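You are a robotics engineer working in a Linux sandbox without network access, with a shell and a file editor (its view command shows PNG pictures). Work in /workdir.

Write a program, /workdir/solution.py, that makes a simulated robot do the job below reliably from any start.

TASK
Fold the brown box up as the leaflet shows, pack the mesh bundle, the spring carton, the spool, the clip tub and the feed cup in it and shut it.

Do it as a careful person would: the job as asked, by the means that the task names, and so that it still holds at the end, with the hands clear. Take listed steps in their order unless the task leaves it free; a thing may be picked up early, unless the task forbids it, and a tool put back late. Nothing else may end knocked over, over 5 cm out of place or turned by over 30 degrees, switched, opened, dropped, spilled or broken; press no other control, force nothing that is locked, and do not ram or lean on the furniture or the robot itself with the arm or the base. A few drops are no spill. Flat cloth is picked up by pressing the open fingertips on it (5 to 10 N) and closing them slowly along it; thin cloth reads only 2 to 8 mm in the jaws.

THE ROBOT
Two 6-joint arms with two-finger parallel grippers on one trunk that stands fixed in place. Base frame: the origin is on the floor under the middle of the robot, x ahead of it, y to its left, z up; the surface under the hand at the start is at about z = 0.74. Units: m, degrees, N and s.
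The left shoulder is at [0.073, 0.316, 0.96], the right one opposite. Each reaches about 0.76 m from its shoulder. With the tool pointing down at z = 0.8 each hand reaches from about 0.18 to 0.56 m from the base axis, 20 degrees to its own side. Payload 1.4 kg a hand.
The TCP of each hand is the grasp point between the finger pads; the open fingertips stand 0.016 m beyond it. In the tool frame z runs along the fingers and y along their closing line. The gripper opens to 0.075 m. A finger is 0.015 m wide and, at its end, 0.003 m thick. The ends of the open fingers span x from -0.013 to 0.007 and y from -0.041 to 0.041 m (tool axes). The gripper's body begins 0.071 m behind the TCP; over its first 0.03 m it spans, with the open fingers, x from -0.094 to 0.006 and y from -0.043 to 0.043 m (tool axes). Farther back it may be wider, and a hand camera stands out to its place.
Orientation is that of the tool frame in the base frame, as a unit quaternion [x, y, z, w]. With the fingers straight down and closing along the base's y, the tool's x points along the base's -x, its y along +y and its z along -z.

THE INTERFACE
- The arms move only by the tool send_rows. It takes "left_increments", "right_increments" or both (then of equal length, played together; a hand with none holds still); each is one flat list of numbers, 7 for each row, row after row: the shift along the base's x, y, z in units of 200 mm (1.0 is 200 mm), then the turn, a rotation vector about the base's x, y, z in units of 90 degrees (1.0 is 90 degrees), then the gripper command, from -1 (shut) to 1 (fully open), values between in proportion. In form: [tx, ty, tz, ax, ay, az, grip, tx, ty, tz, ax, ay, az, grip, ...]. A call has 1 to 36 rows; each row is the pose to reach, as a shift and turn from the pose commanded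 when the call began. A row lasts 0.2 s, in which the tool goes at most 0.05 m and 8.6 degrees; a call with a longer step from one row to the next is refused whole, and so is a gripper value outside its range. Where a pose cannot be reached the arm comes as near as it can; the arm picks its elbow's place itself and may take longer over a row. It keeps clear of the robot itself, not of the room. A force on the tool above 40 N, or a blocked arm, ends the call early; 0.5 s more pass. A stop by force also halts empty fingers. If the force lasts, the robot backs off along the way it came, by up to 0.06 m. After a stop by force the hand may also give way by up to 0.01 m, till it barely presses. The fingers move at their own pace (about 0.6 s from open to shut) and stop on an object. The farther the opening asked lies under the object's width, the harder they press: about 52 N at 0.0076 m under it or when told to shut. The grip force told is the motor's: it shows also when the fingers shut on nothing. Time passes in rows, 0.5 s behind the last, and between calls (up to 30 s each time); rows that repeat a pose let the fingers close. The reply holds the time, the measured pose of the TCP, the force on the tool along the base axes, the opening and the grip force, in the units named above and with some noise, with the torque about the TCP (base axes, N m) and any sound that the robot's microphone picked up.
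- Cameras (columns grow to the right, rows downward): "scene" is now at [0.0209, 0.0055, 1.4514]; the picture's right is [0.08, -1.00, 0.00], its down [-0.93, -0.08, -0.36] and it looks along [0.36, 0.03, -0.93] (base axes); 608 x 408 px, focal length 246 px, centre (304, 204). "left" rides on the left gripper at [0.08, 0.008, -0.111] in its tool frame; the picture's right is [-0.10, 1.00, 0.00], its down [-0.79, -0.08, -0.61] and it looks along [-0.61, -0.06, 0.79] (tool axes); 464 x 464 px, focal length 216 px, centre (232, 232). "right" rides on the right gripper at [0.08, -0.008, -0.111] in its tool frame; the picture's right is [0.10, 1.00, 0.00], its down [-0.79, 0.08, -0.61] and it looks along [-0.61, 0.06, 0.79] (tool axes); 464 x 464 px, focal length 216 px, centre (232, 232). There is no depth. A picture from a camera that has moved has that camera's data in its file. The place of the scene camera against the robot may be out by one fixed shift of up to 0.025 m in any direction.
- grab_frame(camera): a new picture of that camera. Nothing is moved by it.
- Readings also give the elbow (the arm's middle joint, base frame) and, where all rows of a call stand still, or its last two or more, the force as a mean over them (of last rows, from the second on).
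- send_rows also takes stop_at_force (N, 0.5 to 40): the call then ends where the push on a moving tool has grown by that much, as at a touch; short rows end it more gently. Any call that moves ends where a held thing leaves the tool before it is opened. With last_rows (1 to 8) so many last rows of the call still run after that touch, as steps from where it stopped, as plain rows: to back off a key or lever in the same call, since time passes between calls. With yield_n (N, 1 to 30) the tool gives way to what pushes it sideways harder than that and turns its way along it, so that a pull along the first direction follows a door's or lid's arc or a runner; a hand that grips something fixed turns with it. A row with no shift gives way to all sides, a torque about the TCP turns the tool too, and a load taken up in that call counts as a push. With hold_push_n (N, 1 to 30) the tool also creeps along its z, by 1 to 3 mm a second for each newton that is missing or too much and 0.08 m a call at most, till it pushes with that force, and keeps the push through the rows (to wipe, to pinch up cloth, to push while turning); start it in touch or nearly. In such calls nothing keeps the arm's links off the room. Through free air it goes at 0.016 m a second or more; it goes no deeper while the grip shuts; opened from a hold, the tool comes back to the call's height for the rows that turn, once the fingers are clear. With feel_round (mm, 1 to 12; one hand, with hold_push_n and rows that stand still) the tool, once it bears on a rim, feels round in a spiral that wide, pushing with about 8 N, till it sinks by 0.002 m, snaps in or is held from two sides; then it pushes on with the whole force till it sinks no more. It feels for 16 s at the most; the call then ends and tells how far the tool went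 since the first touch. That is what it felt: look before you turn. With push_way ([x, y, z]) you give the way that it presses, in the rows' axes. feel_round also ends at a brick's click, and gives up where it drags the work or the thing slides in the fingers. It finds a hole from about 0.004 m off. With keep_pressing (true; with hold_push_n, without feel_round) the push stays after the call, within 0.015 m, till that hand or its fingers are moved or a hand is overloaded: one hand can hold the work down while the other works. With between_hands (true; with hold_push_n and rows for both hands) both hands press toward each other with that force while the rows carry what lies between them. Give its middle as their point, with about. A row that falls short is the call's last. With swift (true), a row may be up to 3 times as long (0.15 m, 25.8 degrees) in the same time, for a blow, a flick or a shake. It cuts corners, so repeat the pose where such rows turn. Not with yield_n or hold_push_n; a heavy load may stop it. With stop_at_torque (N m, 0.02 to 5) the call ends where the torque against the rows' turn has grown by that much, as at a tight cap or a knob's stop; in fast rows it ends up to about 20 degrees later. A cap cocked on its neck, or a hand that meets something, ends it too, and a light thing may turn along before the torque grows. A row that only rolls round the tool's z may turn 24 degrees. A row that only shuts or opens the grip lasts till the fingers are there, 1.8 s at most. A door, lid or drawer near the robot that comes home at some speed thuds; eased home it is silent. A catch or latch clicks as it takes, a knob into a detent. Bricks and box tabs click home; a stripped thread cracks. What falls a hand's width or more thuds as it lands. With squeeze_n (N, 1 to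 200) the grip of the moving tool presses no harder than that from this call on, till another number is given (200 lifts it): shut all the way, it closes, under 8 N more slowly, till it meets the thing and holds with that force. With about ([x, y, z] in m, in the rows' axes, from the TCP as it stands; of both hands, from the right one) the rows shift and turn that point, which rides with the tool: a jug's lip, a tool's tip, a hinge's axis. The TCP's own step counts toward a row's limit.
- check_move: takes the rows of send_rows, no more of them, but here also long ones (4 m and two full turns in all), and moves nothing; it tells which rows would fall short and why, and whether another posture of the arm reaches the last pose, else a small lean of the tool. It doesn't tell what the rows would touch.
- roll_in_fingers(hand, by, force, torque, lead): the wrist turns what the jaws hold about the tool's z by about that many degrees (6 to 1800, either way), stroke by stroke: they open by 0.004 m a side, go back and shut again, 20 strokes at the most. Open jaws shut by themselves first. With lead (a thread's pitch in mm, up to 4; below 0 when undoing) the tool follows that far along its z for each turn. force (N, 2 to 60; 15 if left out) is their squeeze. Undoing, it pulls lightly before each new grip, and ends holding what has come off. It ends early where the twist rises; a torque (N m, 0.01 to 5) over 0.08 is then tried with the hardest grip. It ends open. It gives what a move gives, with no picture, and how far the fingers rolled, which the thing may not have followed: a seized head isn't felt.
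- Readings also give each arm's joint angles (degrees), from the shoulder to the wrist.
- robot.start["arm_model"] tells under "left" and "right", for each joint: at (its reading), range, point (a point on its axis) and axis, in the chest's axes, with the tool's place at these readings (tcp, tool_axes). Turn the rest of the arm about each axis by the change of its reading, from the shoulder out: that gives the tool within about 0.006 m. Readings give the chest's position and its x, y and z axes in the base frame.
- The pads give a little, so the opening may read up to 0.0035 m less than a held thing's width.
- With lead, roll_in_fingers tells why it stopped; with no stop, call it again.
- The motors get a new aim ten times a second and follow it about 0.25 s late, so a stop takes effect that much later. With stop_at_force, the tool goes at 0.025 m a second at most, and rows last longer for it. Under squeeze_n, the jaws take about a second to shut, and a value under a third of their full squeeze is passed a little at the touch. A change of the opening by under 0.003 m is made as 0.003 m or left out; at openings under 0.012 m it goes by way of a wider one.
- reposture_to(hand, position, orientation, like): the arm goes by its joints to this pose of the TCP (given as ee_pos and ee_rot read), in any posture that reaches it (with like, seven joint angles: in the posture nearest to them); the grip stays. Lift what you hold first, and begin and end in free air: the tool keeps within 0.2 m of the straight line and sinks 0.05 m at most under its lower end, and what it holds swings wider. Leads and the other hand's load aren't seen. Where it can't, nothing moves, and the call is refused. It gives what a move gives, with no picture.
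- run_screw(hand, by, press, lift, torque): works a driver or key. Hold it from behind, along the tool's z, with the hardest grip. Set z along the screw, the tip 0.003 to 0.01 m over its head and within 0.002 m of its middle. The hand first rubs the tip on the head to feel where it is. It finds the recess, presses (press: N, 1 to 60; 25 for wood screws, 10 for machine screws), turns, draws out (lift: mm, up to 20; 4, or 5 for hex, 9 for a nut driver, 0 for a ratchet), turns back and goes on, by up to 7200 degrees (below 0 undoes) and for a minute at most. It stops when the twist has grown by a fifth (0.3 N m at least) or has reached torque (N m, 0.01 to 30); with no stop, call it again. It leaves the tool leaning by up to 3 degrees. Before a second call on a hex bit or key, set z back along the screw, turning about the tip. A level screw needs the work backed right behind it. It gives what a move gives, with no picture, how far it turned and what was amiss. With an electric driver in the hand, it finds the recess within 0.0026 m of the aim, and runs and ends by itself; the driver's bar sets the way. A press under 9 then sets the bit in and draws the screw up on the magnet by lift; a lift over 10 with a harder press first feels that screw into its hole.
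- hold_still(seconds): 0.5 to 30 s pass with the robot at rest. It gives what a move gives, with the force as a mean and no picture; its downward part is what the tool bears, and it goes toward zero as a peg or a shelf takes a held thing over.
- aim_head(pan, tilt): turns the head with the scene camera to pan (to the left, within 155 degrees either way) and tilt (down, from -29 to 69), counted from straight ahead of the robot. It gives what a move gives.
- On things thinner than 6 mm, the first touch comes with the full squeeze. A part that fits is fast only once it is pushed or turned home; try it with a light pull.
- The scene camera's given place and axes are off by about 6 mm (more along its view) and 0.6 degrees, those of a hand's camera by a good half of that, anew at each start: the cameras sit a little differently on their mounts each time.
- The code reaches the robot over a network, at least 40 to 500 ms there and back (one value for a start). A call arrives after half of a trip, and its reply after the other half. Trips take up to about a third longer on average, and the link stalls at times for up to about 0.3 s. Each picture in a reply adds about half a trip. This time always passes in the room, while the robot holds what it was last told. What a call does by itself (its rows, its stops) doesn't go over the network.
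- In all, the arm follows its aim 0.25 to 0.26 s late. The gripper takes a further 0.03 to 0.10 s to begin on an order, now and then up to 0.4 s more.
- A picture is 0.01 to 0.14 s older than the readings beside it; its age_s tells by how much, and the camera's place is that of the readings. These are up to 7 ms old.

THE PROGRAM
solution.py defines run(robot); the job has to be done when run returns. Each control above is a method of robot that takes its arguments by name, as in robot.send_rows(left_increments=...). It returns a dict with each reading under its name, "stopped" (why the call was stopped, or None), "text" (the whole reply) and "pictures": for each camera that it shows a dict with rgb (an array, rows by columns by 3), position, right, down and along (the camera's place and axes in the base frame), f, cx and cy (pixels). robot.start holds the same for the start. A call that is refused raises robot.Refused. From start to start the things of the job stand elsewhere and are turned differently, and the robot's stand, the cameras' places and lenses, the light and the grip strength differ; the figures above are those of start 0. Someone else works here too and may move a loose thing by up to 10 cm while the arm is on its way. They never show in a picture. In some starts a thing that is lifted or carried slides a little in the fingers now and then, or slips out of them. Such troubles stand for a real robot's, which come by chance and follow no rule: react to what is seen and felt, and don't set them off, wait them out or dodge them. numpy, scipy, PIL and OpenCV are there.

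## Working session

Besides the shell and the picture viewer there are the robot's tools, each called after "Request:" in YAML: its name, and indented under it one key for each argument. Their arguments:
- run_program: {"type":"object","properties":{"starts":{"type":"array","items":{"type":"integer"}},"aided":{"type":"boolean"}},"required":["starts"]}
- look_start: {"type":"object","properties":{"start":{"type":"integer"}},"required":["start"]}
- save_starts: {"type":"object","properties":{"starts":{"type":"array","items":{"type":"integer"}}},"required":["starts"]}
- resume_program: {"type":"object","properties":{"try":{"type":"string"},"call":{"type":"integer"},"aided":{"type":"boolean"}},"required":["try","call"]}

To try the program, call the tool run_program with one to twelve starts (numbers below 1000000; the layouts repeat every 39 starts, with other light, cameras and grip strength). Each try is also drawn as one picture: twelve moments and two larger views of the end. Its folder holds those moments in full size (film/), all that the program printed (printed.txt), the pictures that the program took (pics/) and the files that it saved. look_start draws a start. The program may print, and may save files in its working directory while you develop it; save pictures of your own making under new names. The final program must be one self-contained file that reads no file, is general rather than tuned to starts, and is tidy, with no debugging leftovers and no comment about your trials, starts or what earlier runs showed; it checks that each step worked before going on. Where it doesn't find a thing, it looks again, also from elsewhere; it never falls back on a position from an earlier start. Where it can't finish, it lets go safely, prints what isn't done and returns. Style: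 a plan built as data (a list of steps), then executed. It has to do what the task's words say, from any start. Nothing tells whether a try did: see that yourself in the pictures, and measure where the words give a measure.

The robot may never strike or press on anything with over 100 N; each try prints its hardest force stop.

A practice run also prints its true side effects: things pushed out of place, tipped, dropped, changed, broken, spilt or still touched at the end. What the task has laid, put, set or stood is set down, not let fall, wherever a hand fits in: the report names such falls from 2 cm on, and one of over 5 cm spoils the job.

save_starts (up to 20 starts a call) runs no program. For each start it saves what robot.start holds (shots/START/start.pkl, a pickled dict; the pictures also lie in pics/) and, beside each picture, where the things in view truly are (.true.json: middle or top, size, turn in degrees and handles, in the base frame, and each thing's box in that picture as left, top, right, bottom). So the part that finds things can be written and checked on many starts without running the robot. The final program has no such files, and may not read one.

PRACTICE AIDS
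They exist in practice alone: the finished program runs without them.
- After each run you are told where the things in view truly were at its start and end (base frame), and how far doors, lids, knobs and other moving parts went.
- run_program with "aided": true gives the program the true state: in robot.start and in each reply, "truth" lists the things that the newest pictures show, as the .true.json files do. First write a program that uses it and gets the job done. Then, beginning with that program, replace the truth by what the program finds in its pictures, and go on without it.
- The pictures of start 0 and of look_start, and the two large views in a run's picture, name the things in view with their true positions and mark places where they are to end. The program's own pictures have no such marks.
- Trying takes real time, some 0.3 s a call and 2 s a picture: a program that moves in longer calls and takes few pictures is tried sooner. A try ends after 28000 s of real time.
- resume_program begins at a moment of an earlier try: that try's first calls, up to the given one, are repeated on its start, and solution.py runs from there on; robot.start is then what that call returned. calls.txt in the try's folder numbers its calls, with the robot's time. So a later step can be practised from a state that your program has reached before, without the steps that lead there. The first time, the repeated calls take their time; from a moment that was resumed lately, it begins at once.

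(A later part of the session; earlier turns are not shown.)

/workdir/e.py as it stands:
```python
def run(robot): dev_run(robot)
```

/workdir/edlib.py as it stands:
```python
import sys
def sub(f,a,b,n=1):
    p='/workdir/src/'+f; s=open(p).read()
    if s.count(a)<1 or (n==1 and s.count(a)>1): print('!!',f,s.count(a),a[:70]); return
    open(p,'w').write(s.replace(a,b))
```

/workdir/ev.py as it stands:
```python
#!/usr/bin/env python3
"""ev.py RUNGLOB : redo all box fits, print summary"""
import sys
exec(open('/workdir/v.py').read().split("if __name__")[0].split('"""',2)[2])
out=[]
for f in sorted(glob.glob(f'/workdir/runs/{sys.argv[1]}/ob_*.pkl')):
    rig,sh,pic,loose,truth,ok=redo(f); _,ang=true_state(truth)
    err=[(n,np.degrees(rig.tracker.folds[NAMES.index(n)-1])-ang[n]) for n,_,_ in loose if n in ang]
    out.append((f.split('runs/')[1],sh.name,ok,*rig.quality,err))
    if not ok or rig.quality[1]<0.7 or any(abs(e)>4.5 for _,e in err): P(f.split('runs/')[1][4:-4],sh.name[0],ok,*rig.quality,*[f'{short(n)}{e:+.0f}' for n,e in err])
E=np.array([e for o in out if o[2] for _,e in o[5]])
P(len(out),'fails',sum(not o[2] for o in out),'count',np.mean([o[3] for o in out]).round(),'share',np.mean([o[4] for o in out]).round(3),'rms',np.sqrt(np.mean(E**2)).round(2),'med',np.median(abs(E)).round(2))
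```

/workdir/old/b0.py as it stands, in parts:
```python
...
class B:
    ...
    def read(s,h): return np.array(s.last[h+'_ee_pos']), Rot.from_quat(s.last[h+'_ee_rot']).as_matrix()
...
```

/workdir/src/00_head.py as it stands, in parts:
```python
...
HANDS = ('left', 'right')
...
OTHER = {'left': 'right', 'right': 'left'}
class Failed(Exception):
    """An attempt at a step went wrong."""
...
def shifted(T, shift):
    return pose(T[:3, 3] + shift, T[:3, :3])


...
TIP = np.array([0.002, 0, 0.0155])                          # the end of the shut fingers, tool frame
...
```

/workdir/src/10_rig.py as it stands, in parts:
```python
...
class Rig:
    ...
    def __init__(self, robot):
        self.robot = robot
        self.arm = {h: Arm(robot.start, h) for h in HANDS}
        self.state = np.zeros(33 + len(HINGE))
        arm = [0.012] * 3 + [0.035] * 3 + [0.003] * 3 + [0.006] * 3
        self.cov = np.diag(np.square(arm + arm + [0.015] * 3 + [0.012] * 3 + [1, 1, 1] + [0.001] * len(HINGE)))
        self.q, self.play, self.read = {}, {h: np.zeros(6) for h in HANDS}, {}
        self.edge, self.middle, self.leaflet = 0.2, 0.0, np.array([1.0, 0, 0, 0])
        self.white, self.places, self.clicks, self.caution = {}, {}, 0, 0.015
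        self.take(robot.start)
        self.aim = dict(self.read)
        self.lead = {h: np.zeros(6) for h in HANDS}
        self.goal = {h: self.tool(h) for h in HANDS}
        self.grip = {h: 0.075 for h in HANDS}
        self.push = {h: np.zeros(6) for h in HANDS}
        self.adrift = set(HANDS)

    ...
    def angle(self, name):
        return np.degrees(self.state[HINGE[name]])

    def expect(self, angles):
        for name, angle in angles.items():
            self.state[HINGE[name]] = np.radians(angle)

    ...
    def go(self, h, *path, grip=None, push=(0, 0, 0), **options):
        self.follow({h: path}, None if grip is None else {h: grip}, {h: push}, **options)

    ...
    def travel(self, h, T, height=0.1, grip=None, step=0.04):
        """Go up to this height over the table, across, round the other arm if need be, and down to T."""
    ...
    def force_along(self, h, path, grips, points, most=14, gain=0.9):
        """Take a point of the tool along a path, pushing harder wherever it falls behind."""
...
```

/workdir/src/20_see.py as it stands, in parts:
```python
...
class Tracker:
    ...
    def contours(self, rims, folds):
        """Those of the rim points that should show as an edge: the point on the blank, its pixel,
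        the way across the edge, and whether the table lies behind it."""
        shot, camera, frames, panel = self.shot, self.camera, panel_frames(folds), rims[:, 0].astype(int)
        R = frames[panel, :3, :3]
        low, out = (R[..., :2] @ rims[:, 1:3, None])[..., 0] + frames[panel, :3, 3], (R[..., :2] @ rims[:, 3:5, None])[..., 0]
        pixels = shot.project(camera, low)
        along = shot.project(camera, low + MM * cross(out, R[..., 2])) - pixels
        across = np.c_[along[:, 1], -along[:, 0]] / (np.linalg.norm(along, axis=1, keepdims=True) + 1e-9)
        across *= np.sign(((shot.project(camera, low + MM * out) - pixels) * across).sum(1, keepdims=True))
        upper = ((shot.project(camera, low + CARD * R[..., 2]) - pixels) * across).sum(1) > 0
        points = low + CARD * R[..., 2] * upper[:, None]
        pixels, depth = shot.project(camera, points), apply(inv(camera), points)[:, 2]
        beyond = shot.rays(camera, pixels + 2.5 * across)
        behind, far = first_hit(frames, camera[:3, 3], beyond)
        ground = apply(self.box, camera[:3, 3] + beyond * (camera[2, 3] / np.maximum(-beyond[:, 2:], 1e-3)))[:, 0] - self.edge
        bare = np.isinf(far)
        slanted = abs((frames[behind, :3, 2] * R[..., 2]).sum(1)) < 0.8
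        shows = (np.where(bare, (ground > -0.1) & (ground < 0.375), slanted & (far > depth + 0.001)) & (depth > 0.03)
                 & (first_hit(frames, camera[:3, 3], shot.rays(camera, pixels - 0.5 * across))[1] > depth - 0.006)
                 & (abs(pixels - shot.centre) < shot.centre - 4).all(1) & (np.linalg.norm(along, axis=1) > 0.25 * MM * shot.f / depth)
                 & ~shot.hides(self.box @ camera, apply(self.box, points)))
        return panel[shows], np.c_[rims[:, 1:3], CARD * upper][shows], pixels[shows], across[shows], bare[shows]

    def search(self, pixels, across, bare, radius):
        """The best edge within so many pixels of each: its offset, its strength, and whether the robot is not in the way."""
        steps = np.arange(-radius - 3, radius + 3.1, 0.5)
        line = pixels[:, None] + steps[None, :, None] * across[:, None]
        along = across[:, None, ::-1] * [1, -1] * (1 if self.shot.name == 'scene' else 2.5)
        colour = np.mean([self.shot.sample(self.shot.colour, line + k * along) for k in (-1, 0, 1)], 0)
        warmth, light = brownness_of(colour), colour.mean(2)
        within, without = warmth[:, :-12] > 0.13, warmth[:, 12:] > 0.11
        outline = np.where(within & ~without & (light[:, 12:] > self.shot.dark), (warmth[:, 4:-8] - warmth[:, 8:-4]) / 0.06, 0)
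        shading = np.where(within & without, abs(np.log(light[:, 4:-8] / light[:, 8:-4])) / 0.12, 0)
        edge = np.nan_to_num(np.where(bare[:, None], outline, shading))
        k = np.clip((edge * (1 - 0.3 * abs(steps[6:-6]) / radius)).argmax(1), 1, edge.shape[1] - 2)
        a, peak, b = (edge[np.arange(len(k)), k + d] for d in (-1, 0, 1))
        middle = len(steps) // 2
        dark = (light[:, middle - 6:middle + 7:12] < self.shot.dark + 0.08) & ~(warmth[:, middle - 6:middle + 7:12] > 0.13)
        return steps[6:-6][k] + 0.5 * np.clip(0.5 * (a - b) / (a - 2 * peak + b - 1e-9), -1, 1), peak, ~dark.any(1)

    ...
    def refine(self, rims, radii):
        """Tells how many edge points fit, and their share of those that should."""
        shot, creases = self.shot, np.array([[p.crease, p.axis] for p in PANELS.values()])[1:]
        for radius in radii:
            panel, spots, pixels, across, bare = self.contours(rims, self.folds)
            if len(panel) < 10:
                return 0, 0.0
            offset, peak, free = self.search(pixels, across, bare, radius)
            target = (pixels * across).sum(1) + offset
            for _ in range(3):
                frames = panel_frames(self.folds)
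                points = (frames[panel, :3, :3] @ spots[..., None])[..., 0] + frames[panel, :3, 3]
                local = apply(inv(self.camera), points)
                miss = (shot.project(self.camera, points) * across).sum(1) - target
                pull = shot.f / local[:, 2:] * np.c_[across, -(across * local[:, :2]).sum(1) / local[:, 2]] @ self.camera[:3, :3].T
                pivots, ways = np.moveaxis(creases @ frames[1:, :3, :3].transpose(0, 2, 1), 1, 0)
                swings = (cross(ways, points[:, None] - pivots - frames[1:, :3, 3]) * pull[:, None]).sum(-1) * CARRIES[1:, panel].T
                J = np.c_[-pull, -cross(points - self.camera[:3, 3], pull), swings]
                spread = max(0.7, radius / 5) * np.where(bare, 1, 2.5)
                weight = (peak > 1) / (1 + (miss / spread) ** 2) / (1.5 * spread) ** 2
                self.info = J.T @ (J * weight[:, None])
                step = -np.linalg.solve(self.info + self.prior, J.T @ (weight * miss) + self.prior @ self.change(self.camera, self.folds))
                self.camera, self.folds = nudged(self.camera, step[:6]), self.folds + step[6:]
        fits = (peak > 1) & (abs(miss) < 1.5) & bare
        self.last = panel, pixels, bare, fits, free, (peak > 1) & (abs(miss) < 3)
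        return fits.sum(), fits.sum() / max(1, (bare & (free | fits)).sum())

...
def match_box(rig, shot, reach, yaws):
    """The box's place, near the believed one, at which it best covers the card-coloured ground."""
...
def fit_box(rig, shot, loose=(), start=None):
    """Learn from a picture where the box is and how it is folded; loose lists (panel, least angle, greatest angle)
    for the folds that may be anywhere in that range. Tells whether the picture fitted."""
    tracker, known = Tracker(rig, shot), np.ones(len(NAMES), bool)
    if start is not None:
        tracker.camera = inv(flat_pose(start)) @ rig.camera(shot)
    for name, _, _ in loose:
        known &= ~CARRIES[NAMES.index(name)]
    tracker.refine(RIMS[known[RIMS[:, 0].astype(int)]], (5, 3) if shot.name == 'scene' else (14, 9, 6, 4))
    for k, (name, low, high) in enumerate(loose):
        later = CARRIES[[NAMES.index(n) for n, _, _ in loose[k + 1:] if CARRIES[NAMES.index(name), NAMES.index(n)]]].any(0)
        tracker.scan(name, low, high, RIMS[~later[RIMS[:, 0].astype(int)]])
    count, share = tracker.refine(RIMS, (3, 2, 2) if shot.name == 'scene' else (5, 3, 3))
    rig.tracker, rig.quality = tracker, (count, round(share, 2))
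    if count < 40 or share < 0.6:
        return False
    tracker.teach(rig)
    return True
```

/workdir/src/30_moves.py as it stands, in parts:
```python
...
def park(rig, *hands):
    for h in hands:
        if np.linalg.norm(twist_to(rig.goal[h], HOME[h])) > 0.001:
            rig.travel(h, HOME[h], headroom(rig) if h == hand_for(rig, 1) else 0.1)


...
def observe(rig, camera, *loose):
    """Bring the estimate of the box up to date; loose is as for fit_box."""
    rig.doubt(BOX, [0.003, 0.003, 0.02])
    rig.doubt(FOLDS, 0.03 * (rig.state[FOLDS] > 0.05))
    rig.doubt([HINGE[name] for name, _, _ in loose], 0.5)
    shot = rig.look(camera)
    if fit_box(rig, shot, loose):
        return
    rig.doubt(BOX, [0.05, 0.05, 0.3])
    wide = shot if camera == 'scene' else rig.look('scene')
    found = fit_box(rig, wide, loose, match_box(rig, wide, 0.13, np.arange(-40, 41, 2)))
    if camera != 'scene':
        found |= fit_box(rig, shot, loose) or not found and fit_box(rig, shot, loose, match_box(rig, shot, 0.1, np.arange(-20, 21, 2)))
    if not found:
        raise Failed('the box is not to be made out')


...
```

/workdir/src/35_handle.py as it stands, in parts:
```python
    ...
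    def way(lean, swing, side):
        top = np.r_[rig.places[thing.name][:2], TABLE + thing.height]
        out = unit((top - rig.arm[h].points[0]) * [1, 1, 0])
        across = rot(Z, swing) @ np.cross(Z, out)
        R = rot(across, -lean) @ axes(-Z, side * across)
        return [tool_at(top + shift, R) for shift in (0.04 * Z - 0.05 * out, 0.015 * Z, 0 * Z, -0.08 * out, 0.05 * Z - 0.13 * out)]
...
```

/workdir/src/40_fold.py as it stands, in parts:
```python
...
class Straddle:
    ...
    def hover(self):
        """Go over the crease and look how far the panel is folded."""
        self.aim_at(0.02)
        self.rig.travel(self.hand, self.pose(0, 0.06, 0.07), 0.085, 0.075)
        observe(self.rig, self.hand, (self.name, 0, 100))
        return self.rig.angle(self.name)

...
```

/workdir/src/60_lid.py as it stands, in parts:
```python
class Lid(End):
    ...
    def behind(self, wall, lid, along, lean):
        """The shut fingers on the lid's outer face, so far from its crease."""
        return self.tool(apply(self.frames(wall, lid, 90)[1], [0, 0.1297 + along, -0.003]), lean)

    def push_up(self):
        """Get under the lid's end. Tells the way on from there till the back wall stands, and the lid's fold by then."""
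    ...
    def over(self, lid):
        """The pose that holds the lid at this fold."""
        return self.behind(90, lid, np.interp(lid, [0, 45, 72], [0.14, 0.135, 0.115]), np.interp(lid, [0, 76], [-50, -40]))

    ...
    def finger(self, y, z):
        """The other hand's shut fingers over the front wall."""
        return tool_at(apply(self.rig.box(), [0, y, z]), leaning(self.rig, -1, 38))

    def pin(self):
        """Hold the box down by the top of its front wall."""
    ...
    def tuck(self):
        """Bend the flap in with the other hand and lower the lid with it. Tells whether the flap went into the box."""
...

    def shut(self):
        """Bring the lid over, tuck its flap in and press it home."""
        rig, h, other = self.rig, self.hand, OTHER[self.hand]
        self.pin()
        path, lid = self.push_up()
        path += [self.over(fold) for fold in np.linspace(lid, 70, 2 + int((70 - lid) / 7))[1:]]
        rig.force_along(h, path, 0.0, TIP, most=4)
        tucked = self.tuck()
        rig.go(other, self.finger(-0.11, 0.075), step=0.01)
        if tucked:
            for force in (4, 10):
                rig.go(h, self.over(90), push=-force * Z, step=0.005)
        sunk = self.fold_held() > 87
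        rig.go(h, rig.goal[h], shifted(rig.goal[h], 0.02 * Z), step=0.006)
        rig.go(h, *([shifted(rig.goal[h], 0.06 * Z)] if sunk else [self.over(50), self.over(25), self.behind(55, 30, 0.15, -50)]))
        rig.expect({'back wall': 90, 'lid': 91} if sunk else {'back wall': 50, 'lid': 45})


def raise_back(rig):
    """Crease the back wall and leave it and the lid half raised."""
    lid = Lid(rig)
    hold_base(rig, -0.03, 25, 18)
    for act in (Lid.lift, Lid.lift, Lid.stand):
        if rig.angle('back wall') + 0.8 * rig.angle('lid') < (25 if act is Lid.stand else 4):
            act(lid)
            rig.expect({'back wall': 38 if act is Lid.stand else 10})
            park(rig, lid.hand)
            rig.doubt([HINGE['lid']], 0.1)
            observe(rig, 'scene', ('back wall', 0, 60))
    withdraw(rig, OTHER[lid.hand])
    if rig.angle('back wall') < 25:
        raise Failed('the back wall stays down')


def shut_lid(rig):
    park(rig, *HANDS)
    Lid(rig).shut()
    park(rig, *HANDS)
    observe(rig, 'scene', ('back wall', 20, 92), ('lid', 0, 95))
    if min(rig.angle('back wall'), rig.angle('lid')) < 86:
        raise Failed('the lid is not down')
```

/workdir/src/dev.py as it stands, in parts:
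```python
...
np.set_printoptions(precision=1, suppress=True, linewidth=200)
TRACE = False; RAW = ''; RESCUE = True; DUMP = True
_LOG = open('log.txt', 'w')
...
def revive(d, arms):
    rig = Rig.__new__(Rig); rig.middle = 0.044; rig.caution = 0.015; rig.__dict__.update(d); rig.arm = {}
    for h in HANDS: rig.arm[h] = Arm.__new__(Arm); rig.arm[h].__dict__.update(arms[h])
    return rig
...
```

```bash
cd /workdir; python3 - <<'E'
exec(open('/workdir/edlib.py').read())
sub('20_see.py', """the way across the edge, and whether the table lies behind it.\"\"\"""", """the way across the edge, and what lies behind it: card (0), the table (1) or the floor (2).\"\"\"""")
sub('20_see.py', "across[shows], bare[shows]", "across[shows], (bare * np.where(ground > 0.008, 1, 2))[shows]")
sub('20_see.py', """The best edge within so many pixels of each: its offset, its strength, and whether the robot is not in the way.""", """The best edge within so many pixels of each: its offset, its strength, and whether an edge there is sure to show.""")
sub('20_see.py', "peak, ~dark.any(1)", "peak, ~dark.any(1) & (bare < 2)")
sub('20_see.py', "fits = (peak > 1) & (abs(miss) < 1.5) & bare", "fits = (peak > 1) & (abs(miss) < 1.5) & (bare > 0)")
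sub('20_see.py', "(bare & (free | fits)).sum()", "((bare > 0) & (free | fits)).sum()")
sub('20_see.py', "share < 0.6", "share < 0.55")
sub('dev.py', "RESCUE = True", "RESCUE = False")
E
./mk.sh e.py; ./ev.py '114*'; ./v.py 114_start10 3 1.0 222 237 266
```

```text
start10/ob_0215 l True 101 0.94 RS+7
start10/ob_0216 l True 99 0.93 RS+7
start10/ob_0222 l True 91 0.93 RS+9
start10/ob_0223 l True 42 0.65 RS+45
start10/ob_0237 l True 90 0.95 RS+32
start10/ob_0238 l True 92 0.96 RS+26
start10/ob_0244 l True 88 0.92 RS+15
start10/ob_0245 l True 86 0.92 RS+14
start10/ob_0251 l True 92 0.94 RS+12
start10/ob_0252 l True 90 0.93 RS+12
start10/ob_0266 l True 95 0.93 RS+13
start10/ob_0267 l True 96 0.93 RS+13
start17/ob_0419 l True 99 0.69
start17/ob_0486 l True 168 0.89 FW-5
start17/ob_0534 r True 144 0.98 LLW-5
start17/ob_0548 r True 144 0.99 LLW-5
start28/ob_0397 l True 104 0.62
start28/ob_0469 l True 129 0.91 FW-5
start28/ob_0628 r True 140 0.89 FL+11
start28/ob_0681 r True 156 0.82 FL+5
start28/ob_0714 s True 399 0.97 BW-6
start28/ob_0729 l False 76 0.46
start4/ob_0030 r True 108 0.69
start4/ob_0155 r True 120 0.9 RS-5
start4/ob_0426 r True 100 0.6
start4/ob_0427 r True 95 0.56
start4/ob_0563 l True 146 0.97 RLW-6
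start4/ob_0697 l True 135 0.78 FL+13
start4/ob_0721 l True 155 0.86 FL+9
start4/ob_0735 l True 149 0.84 FL+8
start4/ob_0749 l False 41 0.28 FL-50
start4/ob_0758 l True 147 0.83 FL-5
start4/ob_0791 s True 403 0.96 BW-6
301 fails 2 count 153.0 share 0.912 rms 5.87 med 1.87
```

View /workdir/pics/m.png

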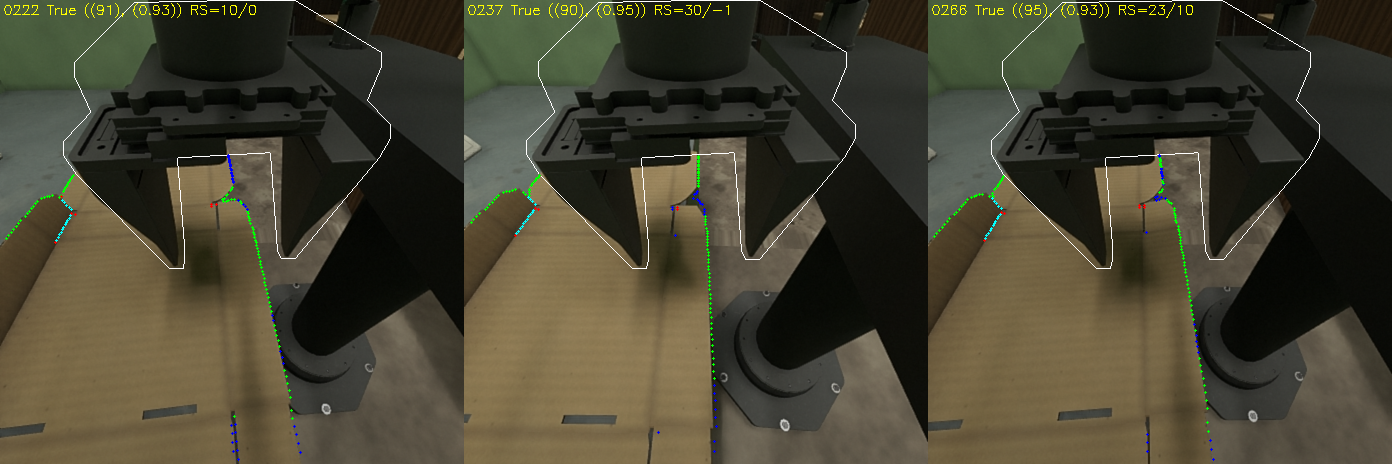

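View /workdir/runs/114_start4/film.png

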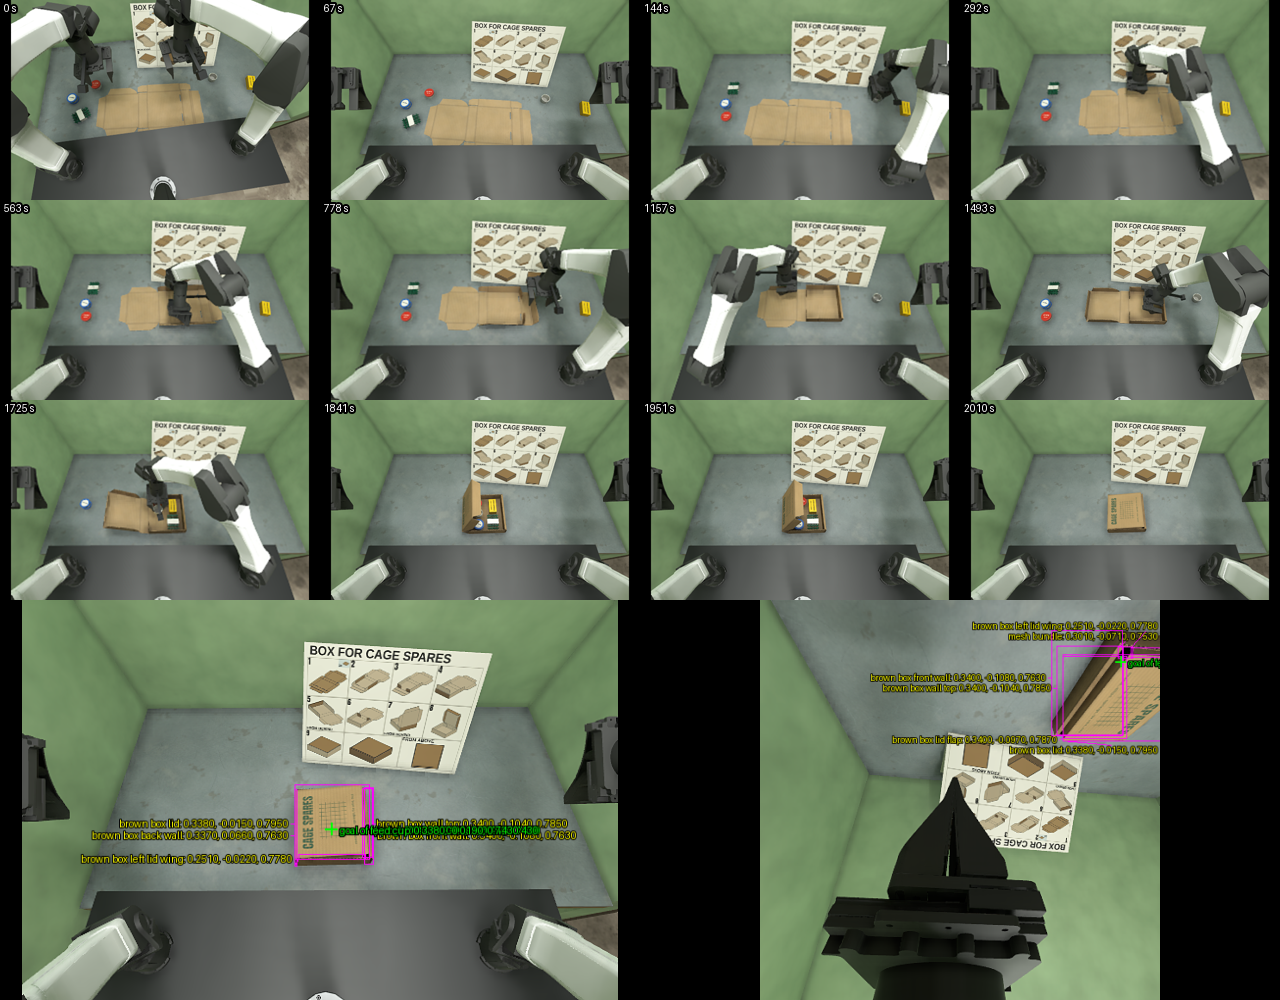

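```bash
cd /workdir; cat src/35_handle.py
```

```text
# ---------------------------------------------------------------- handling the things

SEEN = 0.66         # how well a thing must show to be believed
PAD = np.array([0, 0, 0.008])
BERTHS = {'spring carton': (0.043, -0.036), 'mesh bundle': (-0.0385, -0.036),       # from the middle of the box, base axes
          'clip tub': (0.0535, 0.036), 'feed cup': (0.0, 0.036), 'spool': (-0.0535, 0.036)}


def find_things(rig, names=THINGS):
    """Look for these things from the head, and with the hands for those that it does not show."""
    park(rig, *HANDS)
    views = [('scene', None)] + [(h, pose([x, SIDE[h] * y + rig.middle, 0.94], rot(Y, -15) @ DOWN)) for y in (0.42, 0.22) for x in (0.3, 0.45) for h in HANDS]
    missing = set(names)
    for camera, T in views:
        if T is not None:
            rig.travel(camera, T, 0.2)
        shot = rig.look(camera)
        for name in sorted(missing):
            place, shows = find_thing(rig, shot, THINGS[name], np.array([0.45, rig.middle]), 0.6)
            if shows > SEEN:
                rig.places[name] = place
                missing.remove(name)
        if T is not None:
            park(rig, camera)
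        if not missing:
            return
    raise Failed('not found: ' + ', '.join(sorted(missing)))


def survey(rig):
    park(rig, *HANDS)
    find_table(rig, rig.look('scene'))
    find_things(rig)


def floor_at(rig, place):
    return CARD if (abs(apply(inv(rig.box()), [*place[:2], TABLE])[:2]) < 0.085).all() else 0.0


def hand_at(place):
    return 'left' if place[1] > 0 else 'right'


def grasp_pose(rig, place, yaw, lean):
    """The hand round a thing, with its camera toward this yaw, leaning to the camera's side."""
    R = axes(-Z, [*polar(yaw), 0]) @ rot(Y, -lean)
    return pose(np.r_[place[:2], TABLE + floor_at(rig, place) + 0.014 + 0.00006 * abs(lean)] - R @ PAD, R)


def finger_room(rig, thing, T, opening):
    """How far the open fingers stay from the other things."""
    fingers = apply(T, [(x, s * (opening / 2 + 0.004), 0) for x in (0.007, -0.008, -0.02) for s in (1, -1)])[:, :2]
    rims = [np.float32(THINGS[name].outline(place)[:, :2]) for name, place in rig.places.items() if name != thing.name]
    return min([0.02] + [-cv2.pointPolygonTest(rim, tuple(point), True) - 0.004 for rim in rims for point in fingers])


def best_grasp(rig, h, thing, place, leans=(0, 12, -12, 24, -24, 35, 44, 51), yaws=None):
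    """The most upright grasp that leaves room: (ease, lean, yaw)."""
    if yaws is None:
        yaws = np.arange(0, 360, 15) if thing.round else np.degrees(place[2]) + np.array([0, 180])
    best = (-np.inf,)
    for lean in leans:
        for yaw in yaws:
            T = grasp_pose(rig, place, yaw, lean)
            path = [T, shifted(T, 0.06 * Z - 0.04 * T[:3, 2] * (lean > 30))]
            ease = min(10, rig.arm[h].room(path), 3 + 500 * rig.clearance(h, path), 1 + 1000 * finger_room(rig, thing, T, thing.width + 0.02))
            best = max(best, (ease - 0.01 * abs(rig.arm[h].posture(T)[0][5]), lean, yaw))
        if best[0] > 2:
            break
    return best


def pick(rig, h, thing, height, leans):
    """Look at a thing from near and take it. Tells the lean of the grasp, and the hand's pose relative to the thing."""
    place, boxed = rig.places[thing.name], floor_at(rig, rig.places[thing.name]) > 0
    yaws = np.degrees(rig.state[BOX][2]) + np.array([0, 180]) if boxed and thing.round else None
    opening = min(0.075, thing.width + (0.012 if boxed else 0.026))
    for _ in range(3):
        ease, lean, yaw = best_grasp(rig, h, thing, place, leans, yaws)
        if ease < -8:
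            raise Failed('no way to take the ' + thing.name)
        T = grasp_pose(rig, place, yaw, lean)
        rig.travel(h, shifted(T, 0.065 * Z - 0.04 * T[:3, 2] * (lean > 30)), height, 0.075)
        seen, shows = find_thing(rig, rig.look(h), thing, place, 0.13, floor_at(rig, place))
        if shows < SEEN:
            find_things(rig, [thing.name])
            seen = rig.places[thing.name]
        turned = (seen[2] - place[2] + np.pi / 2) % np.pi - np.pi / 2
        near = shows >= SEEN and np.linalg.norm(seen[:2] - place[:2]) < 0.02 and abs(turned) < 0.3
        place = rig.places[thing.name] = seen
        if near:
            break
    else:
        raise Failed('the %s is not to be made out' % thing.name)
    yaw += np.degrees(turned)
    T = grasp_pose(rig, place, yaw, lean)
    rig.go(h, shifted(T, 0.04 * Z), T, grip=opening, step=0.012)
    rig.settle(h, 0.002)
    rig.go(h, T, grip=0.0, squeeze_n=thing.squeeze, rest=7)
    hold = inv(flat_pose([*place[:2], np.radians(yaw)])) @ shifted(rig.tool(h), -floor_at(rig, place) * Z)
    hold[1, 3] = 0
    if not holds(rig, h, thing):
        release(rig, h, 0.075)
        raise Failed('the %s is not in the fingers' % thing.name)
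    return lean, hold


def holds(rig, h, thing):
    return -0.009 < rig.width(h) - thing.width < 0.006


def release(rig, h, opening):
    T = rig.goal[h]
    rig.go(h, T, grip=opening, rest=2, squeeze_n=200, loose=True)
    rig.go(h, shifted(T, 0.045 * Z), shifted(T, 0.075 * Z), grip=[opening, 0.075], step=0.012, loose=True)


def carry(rig, h, thing, hold, place, height):
    rig.travel(h, shifted(flat_pose(place) @ hold, 0.06 * Z), height, step=0.03)
    if not holds(rig, h, thing):
        rig.go(h, rig.goal[h], grip=0.075, squeeze_n=200, loose=True)
        find_things(rig, [thing.name])
        raise Failed('the %s slipped out' % thing.name)


def set_down(rig, h, thing, hold, place):
    T = shifted(flat_pose(place) @ hold, floor_at(rig, place) * Z)
    rig.go(h, shifted(T, 0.048 * Z), step=0.012, loose=True)
    rig.settle(h, 0.0015)
    rig.go(h, shifted(T, 0.01 * Z), T, push=[np.zeros(3), -2 * Z], step=0.008, loose=True)
    rig.go(h, rig.tool(h), rest=0, loose=True)
    release(rig, h, thing.width + 0.009)
    seen, shows = find_thing(rig, rig.look(h), thing, place, 0.06, floor_at(rig, place))
    rig.places[thing.name] = seen
    if shows < SEEN:
        find_things(rig, [thing.name])


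def in_the_way(rig, thing, place, margin=0.0):
    """Whether a thing would be in the way of the blank or the hands."""
    work, rim = work_place(rig), thing.outline(place)
    zones = [(p, 0.15, -0.19, 0.34) for p in way_to(rig, work)] + [(work, 0.17, -0.245, 0.44), (packing_place(rig), 0.17, -0.2, 0.29)]
    return any((abs(apply(inv(flat_pose(p)), rim)[:, :2] - [0, (front + back) / 2]) < np.array([side, (back - front) / 2]) + margin).all(1).any()
               for p, side, front, back in zones)


def spare_spot(rig, h, thing, leans):
    """A free spot at the side, from which the thing can be taken with the hand upright."""
    points, _, bare = bare_table(rig, rig.look('scene'))
    free = cv2.distanceTransform((bare & (points[..., 0] > max(0.2, rig.edge))).astype('u1'), cv2.DIST_L2, 5) * 0.004
    spots = points[::3, ::3][(free[::3, ::3] > thing.radius + 0.008) & (SIDE[h] * points[::3, ::3, 1] > 0.25)][:, :2]
    for name, place in rig.places.items():
        if name != thing.name:
            spots = spots[np.linalg.norm(spots - place[:2], axis=1) > thing.radius + THINGS[name].radius + 0.015]
    for spot in sorted(spots, key=lambda spot: np.linalg.norm((spot - [0.42, 0.38 * SIDE[h] + 0.25 * rig.middle]) * [0.6, 1])):
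        place = np.r_[spot, np.pi]
        if not in_the_way(rig, thing, place, 0.008) and all(best_grasp(rig, h, thing, place, [lean], [180])[0] > 4 for lean in leans):
            return place
    raise Failed('no spot for the ' + thing.name)


def is_ready(rig, name, leans):
    thing, place = THINGS[name], rig.places[name]
    return (best_grasp(rig, hand_at(place), thing, place, leans)[0] > 1
            and (rig.angle('back wall') > 15 or not in_the_way(rig, thing, place)))


def rake(rig, h, thing):
    """Draw a thing that is too far off to be grasped nearer, with the fingertips on its top."""
    def way(lean, swing, side):
        top = np.r_[rig.places[thing.name][:2], TABLE + thing.height]
        out = unit((top - rig.arm[h].points[0]) * [1, 1, 0])
        across = rot(Z, swing) @ np.cross(Z, out)
        R = rot(across, -lean) @ axes(-Z, side * across)
        return [tool_at(top + shift, R) for shift in (0.04 * Z - 0.05 * out, 0.015 * Z, 0 * Z, -0.08 * out, 0.05 * Z - 0.13 * out)]
    best = max([(lean, swing, side) for lean in (45, 55, 62) for swing in (0, 15, -15, 30, -30) for side in (1, -1)], key=lambda c: rig.ease(h, way(*c)))
    rig.travel(h, way(*best)[0], 0.1, 0.075)
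    seen, shows = find_thing(rig, rig.look(h), thing, rig.places[thing.name], 0.13)
    if shows > SEEN:
        rig.places[thing.name] = seen
    _, over, on, near, away = way(*best)
    rig.go(h, over, grip=0.0, step=0.012, rest=2)
    rig.settle(h, 0.002)
    rig.go(h, on, on, near, push=[np.zeros(3), -5 * Z, -5 * Z], step=0.008, rest=2)
    rig.go(h, near, shifted(near, 0.015 * Z), away, step=0.012)
    find_things(rig, [thing.name])


def put_aside(rig, name, leans=(0,)):
    """Move a thing that is in the way, or awkward to take at these leans, to a spot at the side."""
    if is_ready(rig, name, leans):
        return
    thing, h = THINGS[name], hand_at(rig.places[name])
    park(rig, *HANDS)
    for _ in range(3):
        ease, lean, _ = best_grasp(rig, h, thing, rig.places[name])
        if ease > 0 or np.linalg.norm(rig.places[name][:2] - rig.arm[h].points[0][:2]) < 0.5:
            break
        rake(rig, h, thing)
    spot = spare_spot(rig, h, thing, {0, lean, *leans})
    _, hold = pick(rig, h, thing, headroom(rig), [lean])
    carry(rig, h, thing, hold, spot, headroom(rig))
    set_down(rig, h, thing, hold, spot)
    if not is_ready(rig, name, leans):
        raise Failed('the %s is still in the way' % name)


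def berth(rig, name):
    """Where a thing goes in the box."""
    box = rig.box()
    way = np.sign(box[0, 0])
    return np.r_[apply(box, [way * BERTHS[name][0], way * BERTHS[name][1] + 0.0035, 0])[:2], rig.state[BOX][2] + np.pi * (way > 0)]


def is_packed(rig, name):
    rim = apply(inv(rig.box()), THINGS[name].outline(rig.places[name]))
    miss = abs(rig.places[name] - berth(rig, name))
    return abs(rim[:, 0]).max() < 0.0835 and -0.072 < rim[:, 1].min() and rim[:, 1].max() < 0.08 and miss[0] < 0.006 and miss[1] < 0.01


def pack(rig, name):
    thing, h = THINGS[name], 'right' if name in ('spring carton', 'feed cup') else 'left'
    park(rig, OTHER[h])
    height = headroom(rig) + 0.01 if h == hand_for(rig, 1) else 0.09
    lean = max((0, 10, 20), key=lambda lean: min(12, rig.arm[h].room([shifted(grasp_pose(rig, berth(rig, name), 180, lean), z * Z) for z in (0, 0.08)])) - 0.01 * lean)
    if not floor_at(rig, rig.places[name]):
        put_aside(rig, name, [lean])
    _, hold = pick(rig, h, thing, height, [lean])
    carry(rig, h, thing, hold, berth(rig, name), height)
    observe(rig, h)
    set_down(rig, h, thing, hold, berth(rig, name))
    if not is_packed(rig, name):
        raise Failed('the %s is not in its place' % name)
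```

```bash
cd /workdir; python3 - <<'E'
exec(open('/workdir/edlib.py').read())
sub('20_see.py', "if count < 40 or share < 0.55:", "if count < (110 if shot.name == 'scene' else 40) or share < 0.55:")
sub('30_moves.py', """    found = fit_box(rig, wide, loose, match_box(rig, wide, 0.13, np.arange(-40, 41, 2)))
    if camera != 'scene':
        found |= fit_box(rig, shot, loose) or not found and fit_box(rig, shot, loose, match_box(rig, shot, 0.1, np.arange(-20, 21, 2)))
    if not found:
        raise Failed('the box is not to be made out')
""", """    found = fit_box(rig, wide, loose, match_box(rig, wide, 0.13, np.arange(-40, 41, 2)))
    if not (camera != 'scene' and fit_box(rig, shot, loose) or found):
        raise Failed('the box is not to be made out')
""")
sub('40_fold.py', """        observe(self.rig, self.hand, (self.name, 0, 100))
""", """        observe(self.rig, self.hand, *[(self.name, 0, 100)] * (self.name in self.rig.worked))
        self.rig.worked.add(self.name)
""")
sub('10_rig.py', "self.white, self.places, self.clicks, self.caution = {}, {}, 0, 0.015", "self.white, self.places, self.worked, self.clicks, self.caution = {}, {}, set(), 0, 0.015")
sub('dev.py', "rig.caution = 0.015;", "rig.caution = 0.015; rig.worked = set();")
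s=open('/workdir/src/60_lid.py').read()
a=s.index('    def shut(self):'); b=s.index('def raise_back')
s=s[:a]+'''    def bring_over(self):
        """Swing the lid over and tuck its flap in."""
        rig, h = self.rig, self.hand
        self.pin()
        path, lid = self.push_up()
        path += [self.over(fold) for fold in np.linspace(lid, 70, 2 + int((70 - lid) / 7))[1:]]
        rig.force_along(h, path, 0.0, TIP, most=4)
        rig.expect({'back wall': 50, 'lid': 50})
        tucked = self.tuck()
        rig.go(OTHER[h], self.finger(-0.11, 0.075), step=0.01)
        if not tucked:
            rig.go(h, self.over(50), self.over(25), self.behind(55, 30, 0.15, -50))
            raise Failed('the flap has not gone in')

    def press(self):
        rig, h = self.rig, self.hand
        for force in (4, 10):
            rig.go(h, self.over(90), push=-force * Z, step=0.005)
        rig.go(h, rig.goal[h], shifted(rig.goal[h], 0.02 * Z), step=0.006)
        rig.go(h, shifted(rig.goal[h], 0.06 * Z))


'''+s[b:]
a=s.index('def shut_lid')
s=s[:a]+'''def shut_lid(rig):
    lid = Lid(rig)
    park(rig, *HANDS)
    if rig.angle('lid') > 30:
        observe(rig, 'scene', ('back wall', 20, 92), ('lid', 30, 95))
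    if rig.angle('back wall') + rig.angle('lid') < 168:
        lid.bring_over()
    else:
        rig.travel(lid.hand, lid.over(68), 0.13, 0.0)
    lid.press()
    park(rig, *HANDS)
    rig.expect({'back wall': 90, 'lid': 91})
    observe(rig, 'scene', ('back wall', 20, 92), ('lid', 30, 95))
    if min(rig.angle('back wall'), rig.angle('lid')) < 86:
        raise Failed('the lid is not down')
'''
open('/workdir/src/60_lid.py','w').write(s)
E
./mk.sh e.py; python3 -c "import solution"
```

```text
(no output)
```

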